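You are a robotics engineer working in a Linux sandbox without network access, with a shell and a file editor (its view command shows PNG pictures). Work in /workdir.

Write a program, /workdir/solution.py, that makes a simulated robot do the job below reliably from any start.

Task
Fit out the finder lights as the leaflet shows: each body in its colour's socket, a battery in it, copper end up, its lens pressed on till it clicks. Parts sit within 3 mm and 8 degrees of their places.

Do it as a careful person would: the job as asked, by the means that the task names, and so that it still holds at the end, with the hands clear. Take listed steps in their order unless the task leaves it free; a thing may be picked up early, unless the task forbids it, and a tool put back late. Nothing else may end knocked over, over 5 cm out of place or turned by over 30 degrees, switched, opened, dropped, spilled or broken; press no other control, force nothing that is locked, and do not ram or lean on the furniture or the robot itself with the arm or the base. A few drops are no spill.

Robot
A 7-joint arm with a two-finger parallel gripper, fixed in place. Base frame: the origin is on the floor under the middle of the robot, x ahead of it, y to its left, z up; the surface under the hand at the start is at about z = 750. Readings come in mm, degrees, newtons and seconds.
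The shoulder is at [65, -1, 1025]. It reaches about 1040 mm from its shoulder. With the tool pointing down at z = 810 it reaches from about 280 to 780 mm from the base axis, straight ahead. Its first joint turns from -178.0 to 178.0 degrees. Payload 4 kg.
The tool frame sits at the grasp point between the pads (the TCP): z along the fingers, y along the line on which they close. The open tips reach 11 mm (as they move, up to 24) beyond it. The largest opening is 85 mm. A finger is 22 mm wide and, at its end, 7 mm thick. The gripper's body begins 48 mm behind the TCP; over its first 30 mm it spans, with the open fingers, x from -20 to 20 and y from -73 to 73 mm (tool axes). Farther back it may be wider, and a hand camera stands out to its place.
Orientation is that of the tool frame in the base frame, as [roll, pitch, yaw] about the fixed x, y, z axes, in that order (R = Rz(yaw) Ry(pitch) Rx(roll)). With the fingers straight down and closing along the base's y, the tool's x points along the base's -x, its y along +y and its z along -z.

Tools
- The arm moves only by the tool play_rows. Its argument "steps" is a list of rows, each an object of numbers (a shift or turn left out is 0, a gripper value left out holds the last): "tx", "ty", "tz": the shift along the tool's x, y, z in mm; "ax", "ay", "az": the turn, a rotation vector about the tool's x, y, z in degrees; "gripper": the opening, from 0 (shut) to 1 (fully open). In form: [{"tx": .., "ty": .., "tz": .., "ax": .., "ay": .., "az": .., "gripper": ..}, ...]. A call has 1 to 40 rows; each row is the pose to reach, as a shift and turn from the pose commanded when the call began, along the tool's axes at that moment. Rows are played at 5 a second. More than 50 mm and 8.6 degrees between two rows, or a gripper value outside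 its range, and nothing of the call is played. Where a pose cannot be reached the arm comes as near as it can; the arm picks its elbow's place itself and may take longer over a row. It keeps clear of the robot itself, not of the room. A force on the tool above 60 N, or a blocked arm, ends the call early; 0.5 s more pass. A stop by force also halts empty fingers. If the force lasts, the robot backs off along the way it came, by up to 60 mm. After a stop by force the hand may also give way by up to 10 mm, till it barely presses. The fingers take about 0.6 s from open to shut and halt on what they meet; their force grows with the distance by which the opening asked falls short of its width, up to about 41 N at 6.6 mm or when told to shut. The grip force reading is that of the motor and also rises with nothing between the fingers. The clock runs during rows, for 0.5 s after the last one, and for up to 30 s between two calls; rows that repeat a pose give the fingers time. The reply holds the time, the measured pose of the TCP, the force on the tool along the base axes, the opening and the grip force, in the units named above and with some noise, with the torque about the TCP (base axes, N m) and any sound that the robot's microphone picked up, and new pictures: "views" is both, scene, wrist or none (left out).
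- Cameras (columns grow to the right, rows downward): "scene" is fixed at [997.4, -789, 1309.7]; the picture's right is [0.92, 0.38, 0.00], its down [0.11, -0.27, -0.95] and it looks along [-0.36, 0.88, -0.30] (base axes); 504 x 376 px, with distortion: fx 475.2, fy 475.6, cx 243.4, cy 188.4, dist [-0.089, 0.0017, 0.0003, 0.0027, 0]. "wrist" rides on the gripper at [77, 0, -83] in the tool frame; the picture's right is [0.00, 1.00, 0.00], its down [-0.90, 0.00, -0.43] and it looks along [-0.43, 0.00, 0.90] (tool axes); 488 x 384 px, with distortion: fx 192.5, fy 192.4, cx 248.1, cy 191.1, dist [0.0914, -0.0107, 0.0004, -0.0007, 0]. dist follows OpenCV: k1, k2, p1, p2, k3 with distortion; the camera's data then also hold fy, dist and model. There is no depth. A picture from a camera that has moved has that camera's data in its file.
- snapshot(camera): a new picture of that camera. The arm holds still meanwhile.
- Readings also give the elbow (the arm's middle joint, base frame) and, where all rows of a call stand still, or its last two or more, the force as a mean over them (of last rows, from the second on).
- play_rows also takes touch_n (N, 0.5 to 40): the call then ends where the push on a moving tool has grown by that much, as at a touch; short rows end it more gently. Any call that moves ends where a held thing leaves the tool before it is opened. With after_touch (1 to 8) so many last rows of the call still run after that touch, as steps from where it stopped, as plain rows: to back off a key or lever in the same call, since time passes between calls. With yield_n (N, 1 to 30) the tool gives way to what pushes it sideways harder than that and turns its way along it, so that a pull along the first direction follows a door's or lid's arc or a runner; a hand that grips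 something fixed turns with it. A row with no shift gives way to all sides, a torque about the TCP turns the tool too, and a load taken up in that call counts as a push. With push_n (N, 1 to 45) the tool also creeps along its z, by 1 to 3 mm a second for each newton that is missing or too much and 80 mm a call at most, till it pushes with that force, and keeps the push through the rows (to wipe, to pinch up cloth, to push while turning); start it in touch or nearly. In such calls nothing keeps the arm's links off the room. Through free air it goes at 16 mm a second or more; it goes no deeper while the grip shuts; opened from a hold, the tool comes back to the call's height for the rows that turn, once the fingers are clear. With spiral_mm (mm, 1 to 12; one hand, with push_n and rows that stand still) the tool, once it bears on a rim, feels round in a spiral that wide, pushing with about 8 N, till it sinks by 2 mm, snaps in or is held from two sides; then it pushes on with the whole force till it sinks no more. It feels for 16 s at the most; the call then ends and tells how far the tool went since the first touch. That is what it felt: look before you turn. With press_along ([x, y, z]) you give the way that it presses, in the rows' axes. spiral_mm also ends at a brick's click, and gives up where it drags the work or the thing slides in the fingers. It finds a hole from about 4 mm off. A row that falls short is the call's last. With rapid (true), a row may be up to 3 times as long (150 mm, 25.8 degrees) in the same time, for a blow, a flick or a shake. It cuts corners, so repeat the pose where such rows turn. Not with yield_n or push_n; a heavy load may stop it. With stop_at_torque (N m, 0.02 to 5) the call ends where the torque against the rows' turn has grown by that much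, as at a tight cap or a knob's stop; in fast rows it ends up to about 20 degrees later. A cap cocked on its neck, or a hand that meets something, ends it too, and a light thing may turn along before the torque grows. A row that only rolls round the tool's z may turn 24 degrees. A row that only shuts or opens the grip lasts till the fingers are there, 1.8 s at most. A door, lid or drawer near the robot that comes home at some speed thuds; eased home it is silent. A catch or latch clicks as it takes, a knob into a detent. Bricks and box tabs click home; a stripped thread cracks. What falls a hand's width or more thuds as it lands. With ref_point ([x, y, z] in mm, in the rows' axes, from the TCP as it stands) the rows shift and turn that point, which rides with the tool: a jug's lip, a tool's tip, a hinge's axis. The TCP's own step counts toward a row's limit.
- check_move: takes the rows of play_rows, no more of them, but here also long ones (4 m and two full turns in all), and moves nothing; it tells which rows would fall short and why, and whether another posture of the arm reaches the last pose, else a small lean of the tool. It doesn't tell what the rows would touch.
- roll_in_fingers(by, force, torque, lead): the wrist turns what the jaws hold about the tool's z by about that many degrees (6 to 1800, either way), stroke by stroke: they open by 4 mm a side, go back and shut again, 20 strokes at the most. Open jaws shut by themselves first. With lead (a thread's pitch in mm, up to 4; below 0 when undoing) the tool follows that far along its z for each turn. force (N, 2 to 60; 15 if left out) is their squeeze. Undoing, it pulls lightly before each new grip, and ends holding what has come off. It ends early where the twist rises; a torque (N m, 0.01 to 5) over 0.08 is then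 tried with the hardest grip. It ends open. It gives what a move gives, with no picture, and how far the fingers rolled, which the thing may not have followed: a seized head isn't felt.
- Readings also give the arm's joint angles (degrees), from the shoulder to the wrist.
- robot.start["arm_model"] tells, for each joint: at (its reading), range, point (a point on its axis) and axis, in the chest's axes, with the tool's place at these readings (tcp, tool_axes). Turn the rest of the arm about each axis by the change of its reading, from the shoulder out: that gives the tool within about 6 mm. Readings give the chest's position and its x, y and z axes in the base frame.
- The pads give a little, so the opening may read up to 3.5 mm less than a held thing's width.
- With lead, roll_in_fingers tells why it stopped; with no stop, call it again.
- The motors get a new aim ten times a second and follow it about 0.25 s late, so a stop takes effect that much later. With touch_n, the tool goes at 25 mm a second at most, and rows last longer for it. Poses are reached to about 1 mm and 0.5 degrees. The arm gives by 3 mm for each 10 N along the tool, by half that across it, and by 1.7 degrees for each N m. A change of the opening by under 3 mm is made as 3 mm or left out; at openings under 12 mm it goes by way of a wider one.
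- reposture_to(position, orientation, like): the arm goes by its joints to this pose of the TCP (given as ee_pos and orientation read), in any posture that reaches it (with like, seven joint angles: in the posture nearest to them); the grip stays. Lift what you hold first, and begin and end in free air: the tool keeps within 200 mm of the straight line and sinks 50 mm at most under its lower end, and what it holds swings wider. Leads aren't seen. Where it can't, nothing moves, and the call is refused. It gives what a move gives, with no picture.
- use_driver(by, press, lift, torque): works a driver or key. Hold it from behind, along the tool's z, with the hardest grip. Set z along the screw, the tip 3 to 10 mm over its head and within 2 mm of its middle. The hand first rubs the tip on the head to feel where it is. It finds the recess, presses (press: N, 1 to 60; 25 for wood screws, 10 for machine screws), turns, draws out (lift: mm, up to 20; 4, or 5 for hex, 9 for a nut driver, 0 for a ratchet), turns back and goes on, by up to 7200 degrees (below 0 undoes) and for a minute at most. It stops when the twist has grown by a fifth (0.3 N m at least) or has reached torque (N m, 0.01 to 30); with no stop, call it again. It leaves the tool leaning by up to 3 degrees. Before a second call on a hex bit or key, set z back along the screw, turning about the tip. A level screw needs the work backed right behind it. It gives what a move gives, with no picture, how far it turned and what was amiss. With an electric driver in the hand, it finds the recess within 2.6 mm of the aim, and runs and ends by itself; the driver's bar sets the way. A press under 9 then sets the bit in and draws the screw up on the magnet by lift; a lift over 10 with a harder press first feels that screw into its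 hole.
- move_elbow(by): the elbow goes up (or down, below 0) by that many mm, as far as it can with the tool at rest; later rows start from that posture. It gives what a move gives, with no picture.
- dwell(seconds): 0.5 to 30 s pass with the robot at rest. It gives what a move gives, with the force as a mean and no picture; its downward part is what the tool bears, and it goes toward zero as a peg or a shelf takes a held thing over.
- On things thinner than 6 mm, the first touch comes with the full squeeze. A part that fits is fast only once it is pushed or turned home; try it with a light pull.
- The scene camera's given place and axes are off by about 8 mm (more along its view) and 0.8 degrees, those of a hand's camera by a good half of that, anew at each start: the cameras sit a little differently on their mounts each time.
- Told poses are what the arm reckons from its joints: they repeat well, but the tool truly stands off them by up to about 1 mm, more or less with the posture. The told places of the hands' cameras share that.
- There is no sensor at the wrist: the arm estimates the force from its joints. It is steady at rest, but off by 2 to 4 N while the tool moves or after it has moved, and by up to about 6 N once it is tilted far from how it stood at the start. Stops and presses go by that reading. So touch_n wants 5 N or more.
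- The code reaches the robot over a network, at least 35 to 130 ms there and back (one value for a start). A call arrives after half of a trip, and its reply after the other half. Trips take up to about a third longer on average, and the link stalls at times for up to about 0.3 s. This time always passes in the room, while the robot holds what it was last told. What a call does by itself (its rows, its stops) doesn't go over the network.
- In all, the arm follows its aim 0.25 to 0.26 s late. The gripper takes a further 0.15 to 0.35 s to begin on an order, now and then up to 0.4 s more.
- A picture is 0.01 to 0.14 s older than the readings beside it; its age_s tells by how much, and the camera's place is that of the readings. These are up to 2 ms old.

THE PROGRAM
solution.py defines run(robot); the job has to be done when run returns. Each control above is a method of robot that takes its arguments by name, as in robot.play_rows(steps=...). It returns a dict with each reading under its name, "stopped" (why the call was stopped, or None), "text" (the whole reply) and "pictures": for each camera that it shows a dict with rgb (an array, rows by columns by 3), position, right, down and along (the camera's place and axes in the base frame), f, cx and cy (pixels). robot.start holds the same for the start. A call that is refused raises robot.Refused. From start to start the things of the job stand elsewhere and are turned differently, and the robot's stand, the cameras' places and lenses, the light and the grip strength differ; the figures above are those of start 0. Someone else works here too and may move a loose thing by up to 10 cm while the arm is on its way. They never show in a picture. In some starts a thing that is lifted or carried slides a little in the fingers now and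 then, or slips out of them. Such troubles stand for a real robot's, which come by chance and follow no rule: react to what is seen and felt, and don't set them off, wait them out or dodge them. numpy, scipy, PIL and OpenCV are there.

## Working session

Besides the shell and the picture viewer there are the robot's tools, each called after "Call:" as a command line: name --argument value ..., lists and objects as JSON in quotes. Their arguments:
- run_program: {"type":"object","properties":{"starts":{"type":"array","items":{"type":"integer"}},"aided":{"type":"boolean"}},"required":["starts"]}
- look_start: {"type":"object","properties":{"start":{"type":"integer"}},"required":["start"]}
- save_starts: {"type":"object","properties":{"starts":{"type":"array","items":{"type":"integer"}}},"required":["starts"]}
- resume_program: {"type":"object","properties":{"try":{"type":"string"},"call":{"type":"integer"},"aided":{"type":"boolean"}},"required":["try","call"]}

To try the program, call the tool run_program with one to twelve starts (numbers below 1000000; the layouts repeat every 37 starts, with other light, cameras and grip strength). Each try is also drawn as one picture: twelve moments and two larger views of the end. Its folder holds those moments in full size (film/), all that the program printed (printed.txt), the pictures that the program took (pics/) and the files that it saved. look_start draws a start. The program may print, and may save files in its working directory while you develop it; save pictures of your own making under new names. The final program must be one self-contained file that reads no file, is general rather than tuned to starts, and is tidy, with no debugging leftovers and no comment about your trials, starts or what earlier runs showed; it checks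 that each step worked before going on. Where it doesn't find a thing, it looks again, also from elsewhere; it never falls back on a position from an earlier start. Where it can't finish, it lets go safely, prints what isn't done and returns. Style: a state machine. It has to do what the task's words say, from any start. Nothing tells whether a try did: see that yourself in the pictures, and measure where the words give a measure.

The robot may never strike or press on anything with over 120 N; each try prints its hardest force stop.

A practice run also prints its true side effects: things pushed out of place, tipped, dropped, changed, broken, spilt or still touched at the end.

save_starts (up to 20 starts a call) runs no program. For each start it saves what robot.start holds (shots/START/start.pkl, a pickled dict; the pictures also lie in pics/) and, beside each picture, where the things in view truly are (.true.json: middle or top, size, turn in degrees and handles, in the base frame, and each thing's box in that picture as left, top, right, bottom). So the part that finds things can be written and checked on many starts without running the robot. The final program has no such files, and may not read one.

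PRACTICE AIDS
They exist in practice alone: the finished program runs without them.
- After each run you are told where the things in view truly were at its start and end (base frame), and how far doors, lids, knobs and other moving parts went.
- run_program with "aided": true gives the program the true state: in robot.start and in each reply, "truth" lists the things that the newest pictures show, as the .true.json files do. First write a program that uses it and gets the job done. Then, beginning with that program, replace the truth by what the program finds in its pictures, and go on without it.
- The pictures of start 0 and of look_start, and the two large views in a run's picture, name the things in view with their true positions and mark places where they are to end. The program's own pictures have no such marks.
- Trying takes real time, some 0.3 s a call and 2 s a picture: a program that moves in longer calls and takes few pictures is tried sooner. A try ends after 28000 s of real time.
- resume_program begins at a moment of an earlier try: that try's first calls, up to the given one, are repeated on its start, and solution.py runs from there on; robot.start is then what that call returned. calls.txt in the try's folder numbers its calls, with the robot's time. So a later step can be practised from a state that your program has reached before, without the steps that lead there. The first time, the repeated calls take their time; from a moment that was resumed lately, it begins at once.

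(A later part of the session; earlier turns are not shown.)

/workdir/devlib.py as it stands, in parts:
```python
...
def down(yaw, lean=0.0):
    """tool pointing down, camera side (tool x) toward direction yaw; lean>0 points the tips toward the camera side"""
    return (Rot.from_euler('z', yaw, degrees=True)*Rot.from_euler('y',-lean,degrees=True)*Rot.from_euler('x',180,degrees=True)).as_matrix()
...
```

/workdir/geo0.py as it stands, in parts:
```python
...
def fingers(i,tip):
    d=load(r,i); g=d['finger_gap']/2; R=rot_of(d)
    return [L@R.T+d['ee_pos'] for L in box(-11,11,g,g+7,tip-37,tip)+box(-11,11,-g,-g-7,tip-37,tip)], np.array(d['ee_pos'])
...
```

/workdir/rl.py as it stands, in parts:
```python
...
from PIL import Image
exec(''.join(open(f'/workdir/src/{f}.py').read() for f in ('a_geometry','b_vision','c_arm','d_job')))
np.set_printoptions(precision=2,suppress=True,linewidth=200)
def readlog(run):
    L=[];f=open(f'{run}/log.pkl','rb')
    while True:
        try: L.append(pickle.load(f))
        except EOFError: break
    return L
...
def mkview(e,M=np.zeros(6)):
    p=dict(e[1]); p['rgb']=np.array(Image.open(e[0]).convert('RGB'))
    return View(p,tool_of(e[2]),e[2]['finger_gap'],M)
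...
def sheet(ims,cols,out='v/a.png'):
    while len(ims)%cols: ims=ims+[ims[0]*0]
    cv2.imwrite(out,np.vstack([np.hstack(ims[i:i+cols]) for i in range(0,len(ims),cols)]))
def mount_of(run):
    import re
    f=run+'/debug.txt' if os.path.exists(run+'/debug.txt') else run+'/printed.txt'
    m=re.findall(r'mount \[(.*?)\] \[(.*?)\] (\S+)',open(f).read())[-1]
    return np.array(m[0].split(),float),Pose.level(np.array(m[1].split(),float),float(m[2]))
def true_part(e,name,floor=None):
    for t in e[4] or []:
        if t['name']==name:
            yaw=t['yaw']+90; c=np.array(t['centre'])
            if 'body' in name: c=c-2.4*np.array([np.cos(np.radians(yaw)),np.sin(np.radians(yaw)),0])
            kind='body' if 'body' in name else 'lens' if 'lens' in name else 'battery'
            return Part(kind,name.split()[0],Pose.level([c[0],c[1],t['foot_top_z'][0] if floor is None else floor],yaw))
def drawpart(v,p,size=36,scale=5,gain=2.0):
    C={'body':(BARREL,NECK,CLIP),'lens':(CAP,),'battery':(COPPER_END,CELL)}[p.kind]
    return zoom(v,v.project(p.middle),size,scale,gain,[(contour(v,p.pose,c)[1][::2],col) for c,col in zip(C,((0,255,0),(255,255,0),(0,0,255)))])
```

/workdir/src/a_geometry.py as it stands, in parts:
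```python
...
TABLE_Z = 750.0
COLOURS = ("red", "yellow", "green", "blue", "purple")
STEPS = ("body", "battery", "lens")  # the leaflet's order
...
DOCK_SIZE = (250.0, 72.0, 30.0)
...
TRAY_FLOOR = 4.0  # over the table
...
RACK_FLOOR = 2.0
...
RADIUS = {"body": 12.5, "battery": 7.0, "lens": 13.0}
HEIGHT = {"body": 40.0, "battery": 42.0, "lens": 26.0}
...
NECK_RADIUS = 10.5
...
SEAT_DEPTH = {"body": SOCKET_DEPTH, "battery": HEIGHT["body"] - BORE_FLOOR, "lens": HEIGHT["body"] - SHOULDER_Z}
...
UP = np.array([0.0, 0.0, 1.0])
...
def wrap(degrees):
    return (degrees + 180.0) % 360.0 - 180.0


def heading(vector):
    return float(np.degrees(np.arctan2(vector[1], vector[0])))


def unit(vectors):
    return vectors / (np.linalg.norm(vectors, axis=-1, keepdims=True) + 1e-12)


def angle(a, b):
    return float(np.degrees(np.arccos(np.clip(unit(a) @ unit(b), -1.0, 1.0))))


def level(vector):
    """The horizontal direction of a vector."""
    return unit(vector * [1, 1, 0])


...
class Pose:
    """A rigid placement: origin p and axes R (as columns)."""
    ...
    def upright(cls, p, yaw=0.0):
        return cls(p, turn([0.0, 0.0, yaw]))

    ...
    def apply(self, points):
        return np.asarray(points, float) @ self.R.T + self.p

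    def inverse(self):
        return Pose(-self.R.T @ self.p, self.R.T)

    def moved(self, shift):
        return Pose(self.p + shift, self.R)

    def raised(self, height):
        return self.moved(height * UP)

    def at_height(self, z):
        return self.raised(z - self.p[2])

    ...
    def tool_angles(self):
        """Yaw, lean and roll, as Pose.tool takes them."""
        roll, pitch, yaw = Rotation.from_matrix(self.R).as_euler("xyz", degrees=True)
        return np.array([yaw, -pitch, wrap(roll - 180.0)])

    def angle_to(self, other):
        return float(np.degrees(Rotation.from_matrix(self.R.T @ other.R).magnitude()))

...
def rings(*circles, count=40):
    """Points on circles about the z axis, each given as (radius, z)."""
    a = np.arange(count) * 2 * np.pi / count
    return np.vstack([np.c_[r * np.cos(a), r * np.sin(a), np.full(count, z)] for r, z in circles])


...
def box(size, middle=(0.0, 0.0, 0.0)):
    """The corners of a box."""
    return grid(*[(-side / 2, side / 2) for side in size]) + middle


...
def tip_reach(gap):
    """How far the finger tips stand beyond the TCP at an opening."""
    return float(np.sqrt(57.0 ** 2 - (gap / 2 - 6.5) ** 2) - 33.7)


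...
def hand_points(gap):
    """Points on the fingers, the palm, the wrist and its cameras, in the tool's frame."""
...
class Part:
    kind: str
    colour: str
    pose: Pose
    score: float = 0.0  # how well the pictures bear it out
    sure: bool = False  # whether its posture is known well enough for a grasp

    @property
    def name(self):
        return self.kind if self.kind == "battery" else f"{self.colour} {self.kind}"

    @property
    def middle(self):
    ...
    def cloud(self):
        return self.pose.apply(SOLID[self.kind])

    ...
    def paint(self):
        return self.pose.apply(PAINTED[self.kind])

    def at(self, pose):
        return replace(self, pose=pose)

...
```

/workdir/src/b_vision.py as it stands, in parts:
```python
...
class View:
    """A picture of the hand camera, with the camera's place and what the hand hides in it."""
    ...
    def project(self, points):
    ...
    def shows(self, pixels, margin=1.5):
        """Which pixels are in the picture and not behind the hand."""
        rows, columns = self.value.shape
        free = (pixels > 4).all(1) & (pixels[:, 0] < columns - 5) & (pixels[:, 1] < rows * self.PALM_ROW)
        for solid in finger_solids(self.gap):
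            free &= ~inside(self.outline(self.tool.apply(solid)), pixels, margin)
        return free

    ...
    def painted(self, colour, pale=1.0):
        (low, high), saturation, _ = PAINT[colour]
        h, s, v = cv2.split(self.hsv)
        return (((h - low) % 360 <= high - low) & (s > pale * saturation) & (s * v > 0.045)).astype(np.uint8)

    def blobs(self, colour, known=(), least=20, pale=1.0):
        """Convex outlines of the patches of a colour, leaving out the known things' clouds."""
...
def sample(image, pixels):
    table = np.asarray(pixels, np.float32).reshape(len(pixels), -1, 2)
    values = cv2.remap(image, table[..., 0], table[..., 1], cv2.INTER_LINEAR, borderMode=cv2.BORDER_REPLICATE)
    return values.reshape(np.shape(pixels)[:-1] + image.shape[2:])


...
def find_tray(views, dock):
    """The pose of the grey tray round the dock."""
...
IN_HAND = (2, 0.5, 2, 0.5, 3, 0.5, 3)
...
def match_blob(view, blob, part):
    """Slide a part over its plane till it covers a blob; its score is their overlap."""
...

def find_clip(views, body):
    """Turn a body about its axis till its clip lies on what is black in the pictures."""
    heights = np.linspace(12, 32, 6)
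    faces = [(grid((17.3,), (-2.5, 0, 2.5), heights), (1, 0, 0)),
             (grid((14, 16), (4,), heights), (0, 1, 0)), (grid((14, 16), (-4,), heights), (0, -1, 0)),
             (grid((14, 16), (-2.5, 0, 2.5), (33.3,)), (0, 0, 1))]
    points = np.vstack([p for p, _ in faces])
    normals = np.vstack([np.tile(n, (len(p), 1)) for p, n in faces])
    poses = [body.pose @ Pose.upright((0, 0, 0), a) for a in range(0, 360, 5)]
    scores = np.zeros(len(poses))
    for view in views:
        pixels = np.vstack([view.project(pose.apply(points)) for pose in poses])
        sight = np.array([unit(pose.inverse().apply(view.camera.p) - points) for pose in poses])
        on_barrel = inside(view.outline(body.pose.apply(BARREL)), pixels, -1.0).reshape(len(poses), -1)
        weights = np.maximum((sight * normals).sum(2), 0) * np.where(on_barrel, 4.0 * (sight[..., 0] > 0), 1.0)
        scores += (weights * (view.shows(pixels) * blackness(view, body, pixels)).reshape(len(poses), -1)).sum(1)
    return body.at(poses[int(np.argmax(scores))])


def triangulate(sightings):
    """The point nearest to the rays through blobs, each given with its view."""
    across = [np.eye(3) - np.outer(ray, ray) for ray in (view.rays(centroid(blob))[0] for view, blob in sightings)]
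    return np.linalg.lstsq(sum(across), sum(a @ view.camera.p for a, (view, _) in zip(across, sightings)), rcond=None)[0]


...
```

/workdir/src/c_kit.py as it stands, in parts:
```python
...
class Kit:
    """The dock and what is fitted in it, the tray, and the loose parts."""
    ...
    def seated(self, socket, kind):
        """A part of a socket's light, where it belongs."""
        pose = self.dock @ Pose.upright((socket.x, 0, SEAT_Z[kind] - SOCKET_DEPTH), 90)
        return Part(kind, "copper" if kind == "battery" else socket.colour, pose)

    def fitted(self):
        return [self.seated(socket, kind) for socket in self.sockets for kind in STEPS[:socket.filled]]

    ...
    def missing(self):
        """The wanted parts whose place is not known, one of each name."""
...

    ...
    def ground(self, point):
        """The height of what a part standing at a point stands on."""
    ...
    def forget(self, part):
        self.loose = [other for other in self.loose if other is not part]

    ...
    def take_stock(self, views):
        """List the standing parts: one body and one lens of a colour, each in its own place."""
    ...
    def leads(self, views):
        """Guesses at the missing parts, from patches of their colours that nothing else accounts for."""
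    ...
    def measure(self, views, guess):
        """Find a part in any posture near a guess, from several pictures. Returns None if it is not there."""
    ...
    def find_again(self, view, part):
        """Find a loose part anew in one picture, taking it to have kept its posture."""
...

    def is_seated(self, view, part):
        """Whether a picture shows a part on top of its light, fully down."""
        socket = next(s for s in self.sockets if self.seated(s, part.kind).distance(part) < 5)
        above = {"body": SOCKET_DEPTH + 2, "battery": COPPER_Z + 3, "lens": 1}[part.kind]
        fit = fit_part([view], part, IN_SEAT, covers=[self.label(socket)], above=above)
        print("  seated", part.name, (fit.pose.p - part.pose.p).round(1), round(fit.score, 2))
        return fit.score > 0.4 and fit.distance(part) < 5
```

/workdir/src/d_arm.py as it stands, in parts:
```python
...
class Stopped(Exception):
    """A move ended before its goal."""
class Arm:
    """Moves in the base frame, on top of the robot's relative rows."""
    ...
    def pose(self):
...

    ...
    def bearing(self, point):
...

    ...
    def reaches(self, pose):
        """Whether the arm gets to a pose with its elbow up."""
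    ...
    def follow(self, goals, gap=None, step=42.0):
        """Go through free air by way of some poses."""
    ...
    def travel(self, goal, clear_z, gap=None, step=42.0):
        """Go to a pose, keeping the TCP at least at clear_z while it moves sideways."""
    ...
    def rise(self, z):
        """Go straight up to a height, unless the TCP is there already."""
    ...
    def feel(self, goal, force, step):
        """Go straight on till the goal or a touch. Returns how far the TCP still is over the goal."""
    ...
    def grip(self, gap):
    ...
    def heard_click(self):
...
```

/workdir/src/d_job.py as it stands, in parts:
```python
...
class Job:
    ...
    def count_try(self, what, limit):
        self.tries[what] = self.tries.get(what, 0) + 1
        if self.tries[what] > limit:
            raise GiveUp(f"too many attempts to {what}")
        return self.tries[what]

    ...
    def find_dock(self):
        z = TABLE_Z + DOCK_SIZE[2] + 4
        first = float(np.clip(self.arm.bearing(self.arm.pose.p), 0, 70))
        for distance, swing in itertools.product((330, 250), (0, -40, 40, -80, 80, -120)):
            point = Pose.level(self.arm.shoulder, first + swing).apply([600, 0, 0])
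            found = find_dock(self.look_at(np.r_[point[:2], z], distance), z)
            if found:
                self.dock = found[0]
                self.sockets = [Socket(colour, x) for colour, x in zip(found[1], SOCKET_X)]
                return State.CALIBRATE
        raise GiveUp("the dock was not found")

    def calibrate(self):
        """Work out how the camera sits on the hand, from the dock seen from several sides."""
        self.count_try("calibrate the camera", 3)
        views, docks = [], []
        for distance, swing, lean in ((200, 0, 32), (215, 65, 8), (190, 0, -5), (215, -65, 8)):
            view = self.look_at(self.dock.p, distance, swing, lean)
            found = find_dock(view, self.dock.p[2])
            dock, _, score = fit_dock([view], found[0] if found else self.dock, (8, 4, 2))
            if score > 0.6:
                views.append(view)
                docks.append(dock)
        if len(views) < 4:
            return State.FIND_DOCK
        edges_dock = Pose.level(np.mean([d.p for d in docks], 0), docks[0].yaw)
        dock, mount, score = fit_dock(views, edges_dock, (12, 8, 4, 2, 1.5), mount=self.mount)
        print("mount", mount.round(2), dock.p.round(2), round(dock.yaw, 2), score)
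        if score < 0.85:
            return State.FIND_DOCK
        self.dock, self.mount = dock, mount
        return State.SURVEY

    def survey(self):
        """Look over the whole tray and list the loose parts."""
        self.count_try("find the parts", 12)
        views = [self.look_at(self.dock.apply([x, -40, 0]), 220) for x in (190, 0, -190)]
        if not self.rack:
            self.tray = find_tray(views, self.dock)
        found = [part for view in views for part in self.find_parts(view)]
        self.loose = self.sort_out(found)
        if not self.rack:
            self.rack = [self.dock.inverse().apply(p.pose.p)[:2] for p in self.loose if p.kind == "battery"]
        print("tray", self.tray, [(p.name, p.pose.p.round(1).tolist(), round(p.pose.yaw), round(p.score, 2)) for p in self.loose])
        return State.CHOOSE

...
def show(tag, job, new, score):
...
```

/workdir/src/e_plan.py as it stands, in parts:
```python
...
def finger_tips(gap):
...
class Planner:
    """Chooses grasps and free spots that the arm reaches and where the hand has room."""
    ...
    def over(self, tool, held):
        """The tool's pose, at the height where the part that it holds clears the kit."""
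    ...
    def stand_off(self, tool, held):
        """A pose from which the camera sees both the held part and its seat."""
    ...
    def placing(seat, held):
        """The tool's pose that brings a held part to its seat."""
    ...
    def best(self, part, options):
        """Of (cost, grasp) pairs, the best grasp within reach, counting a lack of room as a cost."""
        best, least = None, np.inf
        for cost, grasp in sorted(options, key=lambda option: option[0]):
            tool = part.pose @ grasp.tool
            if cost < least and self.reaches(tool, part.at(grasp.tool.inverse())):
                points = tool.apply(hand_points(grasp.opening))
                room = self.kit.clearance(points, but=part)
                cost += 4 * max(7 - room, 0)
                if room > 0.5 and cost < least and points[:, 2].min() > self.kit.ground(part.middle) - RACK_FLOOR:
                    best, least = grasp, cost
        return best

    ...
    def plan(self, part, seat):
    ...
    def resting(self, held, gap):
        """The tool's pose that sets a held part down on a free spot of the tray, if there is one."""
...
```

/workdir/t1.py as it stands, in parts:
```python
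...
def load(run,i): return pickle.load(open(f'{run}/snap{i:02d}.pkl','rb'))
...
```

```bash
cd /workdir && rm -rf .git src/c_arm.py src/d_job.py && python3 - <<'E'
p='src/c_kit.py'; s=open(p).read()
s=s.replace('''        print("  seated", part.name, (fit.pose.p - part.pose.p).round(1), round(fit.score, 2))
''','')
s=s.replace('''    def is_seated(self, view, part):
        """Whether a picture shows a part on top of its light, fully down."""
        socket = next(s for s in self.sockets if self.seated(s, part.kind).distance(part) < 5)
''','''    def shows_seated(self, view, socket):
        """Whether a picture shows the last part of a socket's light fully down in its seat."""
        part = self.seated(socket, STEPS[socket.filled - 1])
''')
s=s.rstrip('\n')+'''

    def shows_colour(self, view, socket):
        """Whether a picture shows the colour of the last part of a socket's light at its seat."""
        part = self.seated(socket, STEPS[socket.filled - 1])
        rim = part.pose.apply(rings((NECK_RADIUS - 1 if part.kind == "body" else 5.0, HEIGHT[part.kind] - 1)))
        return sample(view.painted(part.colour, pale=0.6), view.project(rim)).mean() > 0.1


'''
open(p,'w').write(s)
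p='src/e_plan.py'; s=open(p).read()
s=s.replace("points[:, 2].min() > self.kit.ground(part.middle) - RACK_FLOOR:","points[:, 2].min() > ground + 0.5:")
s=s.replace('''        best, least = None, np.inf
        for cost, grasp''','''        best, least, ground = None, np.inf, min(self.kit.ground(part.middle), self.kit.floor)
        for cost, grasp''')
open(p,'w').write(s)
E
cat > src/f_job.py <<'E'
# ---------------------------------------------------------------------------- the job

class State(enum.Enum):
    FIND_DOCK = enum.auto()
    CALIBRATE = enum.auto()
    SURVEY = enum.auto()
    CHOOSE = enum.auto()
    EXAMINE = enum.auto()
    APPROACH = enum.auto()
    GRASP = enum.auto()
    ALIGN = enum.auto()
    INSERT = enum.auto()
    PRESS = enum.auto()
    VERIFY = enum.auto()
    SET_DOWN = enum.auto()
    RECOVER = enum.auto()
    INSPECT = enum.auto()
    FINISH = enum.auto()


class GiveUp(Exception):
    """The light in hand cannot be finished."""


class Job:
    """The state machine: each state is the method of its name, and returns the next state."""

    # Where the tray is looked at from, round by round: offset across it, distance, swing and lean.
    SURVEYS = ((-40, 220, 0, 10), (10, 200, 0, 30), (-60, 240, 40, 5), (-40, 340, 0, 15), (-20, 220, -40, 20))
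    # Where a part is aimed after each jam, from its seat: x, y and yaw.
    PROBES = ((0, 0, 0), (0, 0, 0), (0.8, 0, 7), (-0.8, 0, -7))

    def __init__(self, robot):
        self.robot = robot
        self.arm = Arm(robot)
        self.mount = np.zeros(6)
        self.first_view = View(robot.start["pictures"]["wrist"], self.arm.pose, self.arm.gap, self.mount)
        self.camera_in_tool = self.arm.pose.inverse() @ self.first_view.told
        self.kit = self.planner = None
        self.calibrated = False
        self.leads = []
        self.socket = None  # whose light is being worked on
        self.part = None  # the loose part that is wanted
        self.plan = None  # how it is grasped
        self.held = None  # the part in the hand, with its pose in the tool's frame
        self.jams = 0
        self.tries = collections.Counter()

    def run(self):
        state = State.FIND_DOCK
        while state is not State.FINISH:
            try:
                state = getattr(self, state.name.lower())()
            except Stopped:
                state = State.RECOVER
            except GiveUp as reason:
                state = self.give_up(str(reason))
        self.finish()

    def count_try(self, what, limit):
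        """Count an attempt at something within the present step. Returns how many came before."""
        key = (what, self.socket and (self.socket.colour, self.socket.filled))
        self.tries[key] += 1
        if self.tries[key] > limit:
            raise GiveUp(f"too many attempts to {what}")
        return self.tries[key] - 1

    def give_up(self, reason):
        if self.socket is None or self.socket.trouble:
            print("Stopping:", reason)
            return State.FINISH
        self.socket.trouble = reason
        return State.SET_DOWN if self.held else State.CHOOSE

    def resume(self):
        """The state that goes on with the job after an upset."""
        if not self.calibrated:
            return State.CALIBRATE if self.kit else State.FIND_DOCK
        if self.held:
            return State.ALIGN if self.plan.for_seat and not self.socket.trouble else State.SET_DOWN
        return State.SURVEY

    @property
    def seat(self):
        return self.kit.seated(self.socket, self.part.kind)

    @property
    def free_z(self):
        """The height at which the empty hand clears the kit."""
        return self.kit.clear_z + tip_reach(0)

    # ------------------------------------------------------------------ looking

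    def look(self, tool=None):
        """Take a picture, from a pose if one is given."""
        if tool is not None:
            clear_z = self.free_z + 30 * bool(self.held) if self.kit else TABLE_Z + 120
            self.arm.travel(tool.at_height(max(tool.p[2], clear_z)), clear_z, gap=None if self.held else 85)
        picture = self.robot.snapshot(camera="wrist")["pictures"]["wrist"]
        return View(picture, self.arm.pose, self.arm.gap, self.mount)

    def look_at(self, point, distance, swing=0.0, lean=10.0):
        """Take a picture with a point just above the fingers in it, or as nearly so as the arm reaches."""
        tool = Pose.tool((0, 0, 0), self.arm.bearing(point) + swing, lean)
        tool = tool.moved(point - (tool @ self.camera_in_tool).apply(distance * unit(np.array([0.0, -0.15, 1.0]))))
        outward = level(point - self.arm.shoulder)
        places = (tool.moved(shift * outward) for shift in sorted(range(-300, 150, 5), key=abs))
        return self.look(next(filter(self.arm.reaches, places), None))

    def look_from(self, offset, point):
        """Take a picture of a point with the camera at an offset from it, or as nearly so as the arm reaches."""
        sight, halo = self.first_view, point + box((50, 50, 0))
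        for share, swing, lean in itertools.product((1, 0.6, 0.2), (0, -35, 35, -70, 70, -105, 105), (15, 25, 5, 35, -5)):
            tool = Pose.tool((0, 0, 0), self.arm.bearing(point) + swing, lean)
            tool = tool.moved(point + offset * [share, share, 1] - tool.apply(self.camera_in_tool.p))
            tool = tool.at_height(max(tool.p[2], self.free_z))
            if self.arm.reaches(tool) and sight.shows(sight.project((sight.tool @ tool.inverse()).apply(halo))).all():
                return self.look(tool)
        return self.look_at(point, np.linalg.norm(offset) + 30)

    def look_round(self, point, first):
        """Yield pictures of a point from three sides, ending on the side of a heading."""
        for side in (120, -120, 0):
            yield self.look_from(Pose.upright((0, 0, 0), first + side).apply([70, 0, 150]), point)

    def holding(self):
        return self.arm.gap > 2 * RADIUS[self.held.kind] - 4.5

    def see_in_hand(self, view):
        """Measure how the held part sits between the fingers. Returns whether the picture shows it."""
        if not self.holding():
            raise Stopped("the part has left the hand")
        tool, best = view.tool, None
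        pads = tool.apply([0, 0, tip_reach(view.gap) - 7])
        for x, z in sorted(itertools.product((0, -5, 5), (0, -6, 6, 12)), key=np.linalg.norm):
            guess = self.held.at(tool @ self.held.pose.moved([x, 0, z]))
            fit = fit_part([view], guess, IN_HAND, tool.R, pads, reaches=(7, 4, 2, 1.5), shaft=True)
            best = fit if best is None or fit.score > best.score + 0.1 else best
            if best.score > 0.65:
                break
        if best.score > 0.4:
            self.held = best.at(tool.inverse() @ best.pose)
        return best.score > 0.4

    # ------------------------------------------------------------------ states: finding things

    def find_dock(self):
        """Look over the table till the dock's five labels show."""
        self.count_try("find the dock", 4)
        z = self.kit.dock.p[2] if self.calibrated else TABLE_Z + TRAY_FLOOR + DOCK_SIZE[2]
        first = float(np.clip(self.arm.bearing(self.arm.pose.p), 0, 70))
        spots = [Pose.upright(self.arm.shoulder, first + swing).at_height(z).apply([600, 0, 0])
                 for swing in (0, -40, 40, -80, 80, -120)]
        for spot, (distance, lean) in itertools.product([self.kit.dock.p] + spots if self.kit else spots, ((330, 10), (250, 35))):
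            found = find_dock(self.look_at(spot, distance, lean=lean), z)
            if found and self.calibrated:
                self.kit.dock = found[0].at_height(z)
                return self.resume()
            if found:
                self.kit = Kit(*found)
                self.planner = Planner(self.arm, self.kit)
                return State.CALIBRATE
        raise GiveUp("the dock was not found")

    def calibrate(self):
        """Work out how the camera sits on the hand, from the dock seen from several sides."""
        self.count_try("calibrate the camera", 4)
        views, docks = [], []
        for distance, swing, lean in ((200, 0, 32), (215, 65, 8), (190, 0, -5), (215, -65, 8)):
            view = self.look_at(self.kit.dock.p, distance, swing, lean)
            found = find_dock(view, self.kit.dock.p[2])
            dock, _, score = fit_dock([view], found[0] if found else self.kit.dock, (8, 4, 2))
            if score > 0.6:
                views.append(view)
                docks.append(dock)
        if len(views) < 3:
            return State.FIND_DOCK
        guess = Pose.upright(np.mean([dock.p for dock in docks], 0), docks[0].yaw)
        dock, mount, score = fit_dock(views, guess, (12, 8, 4, 2, 1.5), mount=self.mount)
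        if score < 0.85:
            return State.FIND_DOCK
        self.kit.dock, self.mount, self.calibrated = dock, mount, True
        return State.SURVEY

    def survey(self):
        """Look over the whole tray, list the parts that stand on it, and note leads to the others."""
        kit = self.kit
        across, distance, swing, lean = self.SURVEYS[self.count_try("find the part", 10) % len(self.SURVEYS)]
        middle = kit.tray.apply([0, across + 52, DOCK_SIZE[2]]) if kit.tray else kit.dock.apply([0, across, 0])
        along = (kit.tray or kit.dock).R[:, 0]
        views = [self.look_at(middle + x * along, distance, swing, lean) for x in (190, 0, -190)]
        kit.tray = kit.tray or find_tray(views, kit.dock)
        kit.take_stock(views)
        self.leads = kit.leads(views)
        return State.CHOOSE

    def choose(self):
        """Take up the next part in the leaflet's order, once every lead is followed up."""
        kit = self.kit
        waiting = [socket for socket in kit.sockets if socket.filled < len(STEPS) and not socket.trouble]
        if not waiting:
            self.socket = None
            return State.INSPECT
        self.socket = min(waiting, key=lambda socket: socket.filled)
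        self.leads = [lead for lead in self.leads if lead.name in [part.name for part in kit.missing()]]
        if self.leads:
            self.part = self.leads.pop(0)
            return State.EXAMINE
        seat = kit.seated(self.socket, STEPS[self.socket.filled])
        fitting = [part for part in kit.loose if part.name == seat.name]
        if not fitting:
            return State.SURVEY
        self.part = min(fitting, key=lambda part: (part.pose.tilt > 3, part.distance(seat)))
        return State.APPROACH if self.part.sure else State.EXAMINE

    def examine(self):
        """Look at a part from three sides to learn its posture."""
        kit, guess = self.kit, self.part
        part = kit.measure(list(self.look_round(guess.paint.mean(0), guess.pose.yaw)), guess)
        kit.forget(guess)
        if part is None:
            return State.CHOOSE
        for socket in kit.sockets:
            seat = kit.seated(socket, part.kind)
            if STEPS[socket.filled:][:1] == (part.kind,) and seat.name == part.name and seat.distance(part) < 4.5:
                self.socket = socket
                socket.filled += 1
                return State.PRESS if part.kind == "lens" else State.CHOOSE
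        kit.loose.append(part)
        return State.CHOOSE

    # ------------------------------------------------------------------ states: handling a part

    def approach(self):
        """Hover over the part, and see that it is where the hand expects it."""
        self.count_try("pick up the part", 10)
        kit, part = self.kit, self.part
        self.plan = self.planner.plan(part, self.seat)
        if self.plan is None:
            self.count_try("find a way to grasp the part", 2)
            return State.SURVEY
        tool = part.pose @ self.plan.tool
        hover = tool.raised(part.cloud[:, 2].max() + 10 - tool.apply(finger_tips(self.plan.width))[:, 2].min())
        self.arm.travel(hover, self.free_z, gap=self.plan.opening)
        seen = kit.find_again(self.look(), part)
        kit.forget(part)
        if seen is None:
            return State.SURVEY
        self.part = replace(seen, sure=seen.distance(part) < 4 and angle(seen.axis, part.axis) < 10)
        kit.loose.append(self.part)
        return State.GRASP if self.part.sure else State.CHOOSE

    def grasp(self):
        """Go down round the part and close the fingers; the opening tells whether they have it."""
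        arm, tool = self.arm, self.part.pose @ self.plan.tool
        self.part.sure = False
        arm.follow([tool.at_height(arm.aim.p[2] - 4)])
        if arm.feel(tool, 9, 5) < 3:
            arm.grip(0)
            if abs(arm.gap - self.plan.width) < (4 if self.plan.for_seat else 7):
                self.kit.forget(self.part)
                self.held, self.jams = self.part.at(self.plan.tool.inverse()), 0
                return self.resume()
            arm.grip(self.plan.opening)
        arm.rise(self.free_z)
        return State.CHOOSE

    def align(self):
        """Carry the part near to its seat, and measure it and the dock in one picture."""
        self.count_try("fit the part", 14)
        arm, kit, planner = self.arm, self.kit, self.planner
        goal = planner.stand_off(planner.placing(self.seat, self.held), self.held)
        arm.travel(goal, min(goal.p[2], planner.over(arm.aim, self.held).p[2]), step=30)
        view = self.look()
        if not self.see_in_hand(view):
            return State.SET_DOWN
        covers = [part.cloud for part in kit.fitted()] + [view.tool.apply(self.held.cloud)]
        dock, _, score = fit_dock([view], kit.dock, (4, 2, 1.5), covers)
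        if score < 0.6:
            return State.FIND_DOCK
        kit.dock = dock
        if self.socket.filled and not kit.shows_colour(view, self.socket):
            self.socket.filled -= 1
            return State.SET_DOWN
        return State.INSERT if planner.reaches(planner.placing(self.seat, self.held), self.held) else State.SET_DOWN

    def insert(self):
        """Lower the part into its seat by touch, press a lens till it clicks, and let go."""
        arm, kind = self.arm, self.held.kind
        x, y, yaw = self.PROBES[self.jams]
        home = self.planner.placing(self.seat.at(self.seat.pose @ Pose.upright((x, y, 0), yaw)), self.held)
        arm.travel(home.raised(SEAT_DEPTH[kind] + (10 if kind == "lens" else 4)), arm.aim.p[2], step=20)
        clicked = False
        if kind == "lens":
            left = arm.feel(home.raised(-2), 8, 2) - 2
            clicked = arm.heard_click()
            if left < SEAT_DEPTH[kind] + 2.5 and not clicked:
                left = arm.feel(home.raised(-12), 32, 1) - 12
                clicked = arm.heard_click()
            is_in = clicked or left < 4
        else:
            tips = self.held.pose.inverse().apply(finger_tips(arm.gap))[:, 2].min()
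            is_in = arm.feel(home.raised(max(SEAT_DEPTH[kind] + 2 - tips, -2)), 8, 2) < 5
        if not self.holding():
            raise Stopped("the part has left the hand")
        if not is_in:
            self.jams += 1
            return State.ALIGN if self.jams < len(self.PROBES) else State.SET_DOWN
        arm.grip(arm.gap + 10)
        self.held = None
        self.socket.filled += 1
        return State.PRESS if kind == "lens" and not clicked else State.VERIFY

    def press(self):
        """Push a lens that has not clicked home with the tips of the closed fingers."""
        arm, dome = self.arm, self.kit.seated(self.socket, "lens").pose.apply(UP * (HEIGHT["lens"] - 11))
        tools = [Pose.tool((0, 0, 0), arm.bearing(dome), lean) for lean in range(0, 36, 5)]
        tools = [tool.moved(dome - tool.apply(UP * (tip_reach(0) + 11))) for tool in tools]
        tool = next((tool for tool in tools if arm.reaches(tool.raised(20))), tools[-1])
        arm.rise(self.free_z)
        arm.travel(tool.raised(14), self.free_z, gap=0)
        arm.feel(tool.raised(-16), 38, 1)
        return State.VERIFY

    def verify(self):
        """Draw back and see that the part is in its seat, from other sides too if need be."""
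        arm, kit, socket = self.arm, self.kit, self.socket
        arm.travel(arm.aim.at_height(self.free_z + 10).moved(-20 * level(arm.aim.R[:, 0])), self.free_z + 10)
        top = kit.seated(socket, STEPS[socket.filled - 1]).paint.mean(0)
        views = itertools.chain([self.look()], self.look_round(top, kit.dock.yaw + 90))
        if any(kit.shows_seated(view, socket) for view in views):
            return State.CHOOSE
        socket.filled -= 1
        return State.SURVEY

    def set_down(self):
        """Put the held part on a free spot of the tray, standing if the grasp allows it."""
        self.count_try("set the part down", 8)
        arm, kit = self.arm, self.kit
        arm.rise(self.planner.over(arm.aim, self.held).p[2])
        self.see_in_hand(self.look())
        place = self.planner.resting(self.held, arm.gap)
        if place is None:
            raise GiveUp("no free spot for the part")
        arm.travel(place.raised(15), kit.clear_z + 55, step=30)
        hand = place.apply(hand_points(round(arm.gap)))[:, 2].min() - kit.floor
        self.let_go(place.raised(-min(hand - 1, 4)))
        return State.CHOOSE

    def let_go(self, lowest):
        """Lower the held part till it touches or the tool is at a pose, open, and draw up."""
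        arm = self.arm
        arm.feel(lowest, 6, 2)
        if not self.holding():
            raise Stopped("the part has left the hand")
        arm.grip(arm.gap + 10)
        self.kit.loose.append(replace(self.held, pose=arm.pose @ self.held.pose, sure=False))
        self.held = None
        arm.rise(self.free_z + 10)

    def recover(self):
        """After a move that ended early: get clear, and see whether the part is still in the hand."""
        self.count_try("get on after a stopped move", 10)
        self.arm.rise((self.kit.clear_z if self.kit else TABLE_Z + 70) + 55)
        self.arm.grip(None)
        if self.held and not self.holding():
            self.held = None
        return self.resume()

    # ------------------------------------------------------------------ states: ending

    def inspect(self):
        """See that every light still stands as it was fitted."""
        self.count_try("put the lights right", 3)
        kit = self.kit
        views = [self.look_at(kit.dock.apply([x, 0, 20]), 190, lean=lean) for x, lean in ((-55, 0), (55, 0), (0, 30))]
        undone = [socket for socket in kit.sockets
                  if socket.filled and not any(kit.shows_seated(view, socket) for view in views)]
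        for socket in undone:
            socket.filled -= 1
        return State.SURVEY if undone else State.FINISH

    def finish(self):
        """Let go of anything that is still held, take the hand away, and say how the job stands."""
        try:
            if self.held and self.holding():
                self.let_go(self.arm.aim.raised(self.kit.floor - self.arm.aim.apply(self.held.cloud)[:, 2].min() - 4))
            self.arm.rise(TABLE_Z + 190)
        except Stopped as stop:
            print("The hand could not be taken clear:", stop)
        if self.kit is None:
            print("Not done: no light is fitted out.")
            return
        undone = [socket for socket in self.kit.sockets if socket.filled < len(STEPS)]
        for socket in undone:
            print(f"Not done: the {socket.colour} light lacks its {', '.join(STEPS[socket.filled:])}. {socket.trouble}")
        if not undone:
            print("All five lights are fitted out.")


def run(robot):
    Job(robot).run()
E
cat > src/z_dev.py <<'E'


import pickle as _pickle, time as _time, builtins as _b, traceback as _tb
np.set_printoptions(suppress=True, linewidth=200, precision=2)
_CHAOS = 0
_KNOWN = ('clock','ee_pos','orientation','wrist_force','torque','finger_gap','finger_force','joint angles','elbow','chest position','chest axes',"joints allow a turn about the tool's z of",'mean force','taken')
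_out = None; _G = {}
def _log(*a): _b.print(*a, file=_out, flush=True)
def print(*a): _log(*a); _b.print(*a)
class _Logged:
    def __init__(s, robot):
        s.robot = robot; s.start = robot.start; s.Refused = robot.Refused; s.f = open('log.pkl', 'wb'); s.n = 0; s.state = ''; s.clock = 0
        s.keep('start', {}, robot.start)
    def keep(s, name, kw, r):
        q = dict(r); s.clock = r.get('clock', s.clock)
        if q.get('pictures'):
            q['pictures'] = {c: {k: v for k, v in p.items() if k != 'rgb'} for c, p in r['pictures'].items()}
        _pickle.dump((s.n, name, kw, q, s.state), s.f); s.f.flush(); s.n += 1
    def __getattr__(s, name):
        def call(**kw):
            r = getattr(s.robot, name)(**kw)
            extra = [l[:150] for l in r['text'].split('\n') if l.split(':')[0] not in _KNOWN and 'as much as was asked' not in l]
            if extra: _log(f'    ! {s.n} {s.state}', extra, r.get('ee_pos'), r.get('finger_gap'))
            s.keep(name, kw, r)
            return r
        return call
def _ps(p): return p and f'{p.name} {p.middle.round(1)} tilt {p.pose.tilt:.0f} head {heading(p.axis) if p.pose.tilt > 3 else p.pose.yaw:.1f} s {p.score:.2f}'
def _pp(p): return p and (p.kind, p.colour, p.pose.p, p.pose.R, p.score, p.sure)
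def _state(name):
    f = getattr(Job, name)
    def g(self):
        self.robot.state = name; _G['job'] = self; k = self.kit
        if name != 'choose': _log(f'[{self.robot.n}] {name}')
        if k: _pickle.dump((self.robot.n, name, self.mount, (k.dock.p, k.dock.R), k.tray and (k.tray.p, k.tray.R), [(s.colour, s.filled) for s in k.sockets], [_pp(p) for p in k.loose], _pp(self.part), _pp(self.held)), _G['states']); _G['states'].flush()
        _G['seq'].append(name)
        try: r = f(self)
        except (Stopped, GiveUp) as e: _log('  !!', type(e).__name__, e); raise
        if name == 'calibrate': _log('mount', self.mount, self.kit.dock.p, round(self.kit.dock.yaw, 2))
        if name == 'survey':
            _log('  tray', k.dock.inverse().apply(k.tray.p), 'loose', len(k.loose), 'min', min([round(p.score, 2) for p in k.loose] + [9]), 'unsure', [p.name for p in k.loose if not p.sure and p.kind != 'body'], 'missing', [p.name for p in k.missing()])
            for p in self.leads: _log('  lead', _ps(p))
        return r
    setattr(Job, name, g)
for _s in State: _state(_s.name.lower())
def _after(cls, name, show):
    f = getattr(cls, name)
    def g(self, *a, **k):
        t = _time.process_time(); r = f(self, *a, **k); t = _time.process_time() - t
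        _log('  ' + name, show(self, r, *a), f'({t:.0f}s)' if t > 2 else ''); return r
    setattr(cls, name, g)
_fit = fit_part
def fit_part(*a, **k):
    r = _fit(*a, **k); _G['fit'] = (a[1], r); return r
_fd = fit_dock
def fit_dock(*a, **k):
    r = _fd(*a, **k)
    if _G['job'].robot.state == 'align': _log('  dock', r[0].p - a[1].p, round(r[0].yaw - a[1].yaw, 2), round(r[2], 2))
    return r
_after(Kit, 'measure', lambda s, r, v, g: f'{_ps(g)} -> {_ps(r)}')
_after(Kit, 'find_again', lambda s, r, v, p: r and f'{_ps(r)} off {r.distance(p):.1f} turned {r.pose.angle_to(p.pose):.1f}')
_after(Kit, 'shows_seated', lambda s, r, v, k: f"{r} {_G['fit'][1].name} {_G['fit'][1].middle - _G['fit'][0].middle} s {_G['fit'][1].score:.2f}")
_after(Kit, 'shows_colour', lambda s, r, v, k: r)
_after(Planner, 'plan', lambda s, r, p, seat: r and f'{p.name} seat {r.for_seat} {(p.pose @ r.tool).tool_angles()[:2]} rel {r.tool.yaw:.0f} w {r.width:.1f} o {r.opening}')
_after(Planner, 'resting', lambda s, r, h, g: r and f'{s.kit.tray.inverse().apply(r.p)} {r.tool_angles()[:2]} tilt {(r @ h.pose).tilt:.0f}')
_after(Arm, 'feel', lambda s, r, g, f, st: f"{f} left {r:.1f} side {(s.pose.p - g.p)[:2]} F {s.reply['wrist_force']}")
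def _hand(s, r, v):
    n = s.plan.tool.inverse(); h = s.held
    return f"{r} d {h.middle - h.at(n).middle} rot {Rotation.from_matrix(h.pose.R @ n.R.T).as_rotvec(degrees=True)} s {h.score:.2f} gap {s.arm.gap}"
_after(Job, 'see_in_hand', _hand)

_play = Arm.play
def _chaos_play(self, poses, gap=None, **options):
    job = _G.get('job'); rng = _G['rng']
    if _CHAOS and job and job.held and job.robot.state == 'align' and len(poses) > 4 and job.jams == 0 and _G['drops'] < _CHAOS:
        key = (job.socket.colour, job.socket.filled)
        if key in _G['when']:
            _G['when'].remove(key); _G['drops'] += 1
            _play(self, poses[:int(rng.integers(2, len(poses) - 1))], gap)
            _log('  CHAOS drop', job.held.name, 'at', job.kit.tray.inverse().apply(self.pose.p))
            _play(self, [self.aim], self.gap + 8); _play(self, [self.aim], 0)
            raise Stopped('chaos')
    return _play(self, poses, gap, **options)
Arm.play = _chaos_play

_run = run
def run(robot):
    global _out
    _out = open('debug.txt', 'w'); _G['states'] = open('states.pkl', 'wb'); _G['seq'] = []; _G['drops'] = 0
    rng = _G['rng'] = np.random.default_rng(int(robot.start['pictures']['wrist']['rgb'].astype(int).sum()))
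    _G['when'] = [(COLOURS[int(rng.integers(5))], k % 3) for k in range(_CHAOS)]
    r = _Logged(robot)
    try: _run(r)
    except Exception: print(_tb.format_exc()[-900:])
    c = collections.Counter(_G['seq'])
    _b.print('t', round(r.clock), {k: c[k] - n for k, n in dict(find_dock=1, calibrate=1, survey=1, examine=5, approach=15, grasp=15, align=15, insert=15, press=0, set_down=0, recover=0, inspect=1).items() if c[k] != n})
E
cat > build.sh <<'E'
#!/bin/sh
cd /workdir
cat src/a_geometry.py src/b_vision.py src/c_kit.py src/d_arm.py src/e_plan.py src/f_job.py > solution.py
[ "$1" = final ] || sed "s/^_CHAOS = 0/_CHAOS = ${1:-0}/" src/z_dev.py >> solution.py
python3 -c "import ast;ast.parse(open('/workdir/solution.py').read())"
E
./build.sh && python3 -c "import solution" && sed -i "s/('a_geometry','b_vision','c_arm','d_job')/('a_geometry','b_vision','c_kit','d_arm','e_plan','f_job')/; s/Pose.level(/Pose.upright(/g" rl.py && python3 -m pyflakes solution.py 2>&1 | head
cat > t7.py <<'E'
exec(open('rl.py').read())
S=pickle.load(open('set.pkl','rb'))
class R0: pass
for run,(M,dp,dy,V) in S.items():
    sv=[n for n in V if V[n][3]=='survey'][:3]
    vs=[mkview(V[n],M) for n in sv]
    kit=Kit(Pose.upright(dp,dy),COLOURS); kit.tray=find_tray(vs,kit.dock)
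    t=time.time(); kit.take_stock(vs); t=time.time()-t
    errs=[]
    for p in kit.loose:
        if p.kind=='body':
            tp=true_part(V[sv[2]],f'{p.colour} light body',kit.floor)
            if tp: errs.append(round(wrap(p.pose.yaw-tp.pose.yaw)))
    r=R0(); r.start=readlog(run)[0][3]; pl=Planner(Arm(r),kit); t2=time.time(); out=[]
    for p in kit.loose:
        s=[s for s in kit.sockets if s.colour==p.colour or p.kind=='battery'][0]
        g=pl.plan(p,kit.seated(s,p.kind))
        if p.kind=='body' or not g or not g.for_seat: out.append(g and (g.for_seat*1,round(g.tool.yaw),round(g.tool.tool_angles()[1]),g.opening))
    print(run[5:],len(kit.loose),sum(p.sure for p in kit.loose),len(kit.leads(vs)),errs,out,round(t,1),round(time.time()-t2,1))
E
python3 t7.py
```

```text
python3.13: No module named pyflakes
008_start1 15 10 0 [0, 1, -126, 0, -1] [(1, 0, 0, 39), (1, 0, 0, 39), (1, 10, 30, 39), (1, 0, 0, 39), (1, 90, 5, 44)] 2.0 1.3
008_start10 15 10 0 [-27, 0, -143, -179, 3] [(1, 0, 5, 39), (1, 0, 0, 39), (1, 90, 15, 44), (1, 0, 0, 39), (1, 90, 10, 44)] 1.9 1.4
008_start17 14 9 1 [-37, 1, -122, 173, 10] [(1, 0, 0, 39), (1, 0, 0, 39), (1, 10, 25, 39), (1, 0, 0, 39), (1, 90, 10, 44)] 2.1 1.4
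008_start3 15 10 0 [-19, 0, -12, 175, 8] [(1, 0, 0, 39), (1, 0, 0, 39), (1, 0, 10, 39), (1, 0, 5, 39), (1, 20, 15, 39)] 1.9 1.5
008_start4 15 10 0 [-28, -1, -142, 0, 4] [(1, 0, 0, 39), (1, 0, 0, 39), (1, 0, 5, 39), (1, 0, 0, 39), (1, 0, 5, 39)] 2.1 1.4
008_start5 15 10 0 [-18, 1, 10, -166, 111] [(1, 0, 0, 39), (1, 0, 0, 39), (1, 0, 0, 39), (1, 0, 0, 39), (1, 0, 0, 39)] 2.3 1.5
008_start6 14 10 1 [-24, 0, -136, 6] [(1, 0, 0, 39), (1, 0, 0, 39), (1, 90, 10, 44), (1, 0, 0, 39)] 1.9 1.3
008_start7 15 10 0 [-40, 0, -143, -1, -9] [(1, 0, 0, 39), (1, 0, 0, 39), (1, 0, 5, 39), (1, 0, 0, 39), (1, 0, 0, 39)] 2.0 1.4
009_start11 14 10 1 [-25, 1, -149, -8] [(1, 0, 0, 39), (1, 0, 0, 39), (1, 90, 5, 44), (1, 0, 0, 39)] 1.8 1.3
009_start12 15 10 0 [-37, 0, -132, -178, 10] [(1, 0, 0, 39), (1, 0, 0, 39), (1, 0, 0, 39), (1, 0, 5, 39), (1, 0, 5, 39)] 1.7 1.4
009_start13 15 10 0 [-22, 0, -95, 179, 7] [(1, 0, 0, 39), (1, 0, 0, 39), (1, 0, 15, 39), (1, 0, 0, 39), (1, 90, 5, 44)] 1.8 1.5
009_start14 15 10 0 [-22, -1, -126, -1, 5] [(1, 0, 0, 39), (1, 0, 0, 39), (1, 0, 0, 39), (1, 0, 0, 39), (1, 0, 0, 39)] 1.9 1.4
009_start15 15 10 0 [-37, 0, -125, -2, 0] [(1, 0, 0, 39), (1, 0, 0, 39), (1, 0, 10, 39), (1, 0, 0, 39), (1, 0, 5, 39)] 2.0 1.5
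009_start16 15 10 0 [-27, 0, -5, -179, 3] [(1, 0, 0, 39), (1, 0, 0, 39), (1, 0, 5, 39), (1, 0, 0, 39), (1, 0, 0, 39)] 2.3 1.6
009_start18 15 10 0 [-21, 0, -141, -177, -13] [(1, 0, 0, 39), (1, 0, 0, 39), (1, 90, 10, 44), (1, 0, 0, 39), (1, 90, 5, 44)] 2.2 1.6
009_start19 15 10 0 [-23, 0, 7, -1, 0] [(1, 0, 0, 39), (1, 0, 0, 39), (1, 0, 25, 39), (1, 0, 0, 39), (1, 90, 10, 44)] 2.2 1.6
009_start2 14 10 1 [-42, -1, 16, 108] [(1, 0, 0, 39), (1, 0, 0, 39), (1, 0, 25, 39), (1, 0, 5, 39)] 2.1 1.8
009_start35 15 10 0 [-34, 0, -134, -1, 6] [(1, 0, 5, 39), (1, 0, 0, 39), (1, 90, 15, 44), (1, 0, 0, 39), (1, 90, 10, 44)] 2.0 1.5
009_start8 15 10 0 [-22, 0, -141, -174, -7] [(1, 0, 0, 39), (1, 0, 0, 39), (1, 0, 0, 39), (1, 0, 0, 39), (1, 0, 5, 39)] 2.0 1.5
009_start9 15 10 0 [-29, 0, -85, -175, 104] [(1, 0, 0, 39), (1, 0, 0, 39), (1, 0, 0, 39), (1, 0, 5, 39), (1, 0, 0, 39)] 2.1 1.5
```

```bash
cd /workdir && cat > t8.py <<'E'
src=open('rl.py').read()
exec(src)
S=pickle.load(open('set.pkl','rb'))
import inspect
base=open('src/b_vision.py').read(); i=base.index('def find_clip'); j=base.index('def triangulate'); fc=base[i:j]
cases=[]
for run,(M,dp,dy,V) in S.items():
    sv=[n for n in V if V[n][3]=='survey'][:3]; ap=[n for n in V if V[n][3]=='approach'][:1]
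    for n in sv[2:]+ap:
        v=mkview(V[n],M)
        for c in COLOURS:
            tp=true_part(V[n],f'{c} light body',dp[2]-30)
            if tp is None: continue
            gs=[match_blob(v,b,tp) for b in v.blobs(c) if v.shows(b,0.).mean()>.85]
            gs=[g for g in gs if g.score>.6 and g.distance(tp)<8]
            if gs: cases.append((v,tp,gs[0]))
print(len(cases))
for name,code in (('x4',fc),('x1',fc.replace('4.0 * (sight','1.0 * (sight')),('x1 m+1',fc.replace('4.0 * (sight','1.0 * (sight').replace('-1.0).reshape','1.0).reshape')),('x2 m+1',fc.replace('4.0 * (sight','2.0 * (sight').replace('-1.0).reshape','1.0).reshape'))):
    exec(code)
    for use in (1,2):
        e=np.array([abs(wrap(find_clip([c[0]],c[use]).pose.yaw-c[1].pose.yaw)) for c in cases])
        print(name,'true pos' if use==1 else 'blob pos',np.percentile(e,[50,75,90,95]),(e>45).sum())
exec(fc)
ims=[]
for v,tp,g in cases[:60:4]:
    ims.append(drawpart(v,find_clip([v],g),30,4,1.8))
sheet(ims,5)
E
python3 t8.py
```

```text
175
x4 true pos [  5.   77.5 148.  160. ] 47
x4 blob pos [  5.   87.5 165.  175. ] 47
x1 true pos [  5.  75. 148. 160.] 46
x1 blob pos [  5.  10. 145. 165.] 40
x1 m+1 true pos [  5.   27.5 148.  160. ] 43
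x1 m+1 blob pos [  5.  10. 156. 165.] 34
x2 m+1 true pos [  5.   50.  145.  156.5] 44
x2 m+1 blob pos [  5.   10.  160.  166.5] 35
```

View /workdir/v/a.png

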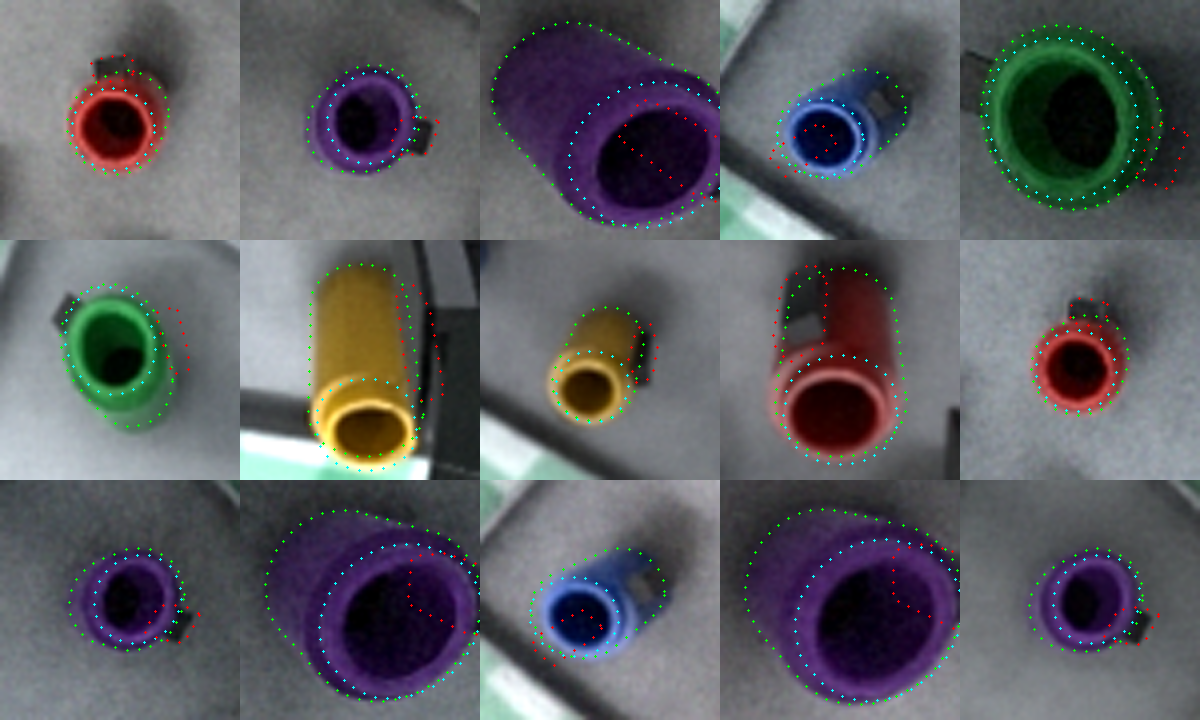

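```bash
cd /workdir && ./build.sh && cat >> solution.py <<'E'
def _choose(self):
    if not hasattr(self, 'todo'): self.todo = [p for p in self.kit.loose if p.kind == 'body'] + list(self.leads)
    if not self.todo: return State.FINISH
    self.part = self.todo.pop(0)
    self.part.pose = Pose.upright(self.part.pose.p, _G['rng'].uniform(0, 360))
    return State.EXAMINE
Job.choose = _choose
Job.finish = lambda self: None
E
```

```text
(no output)
```

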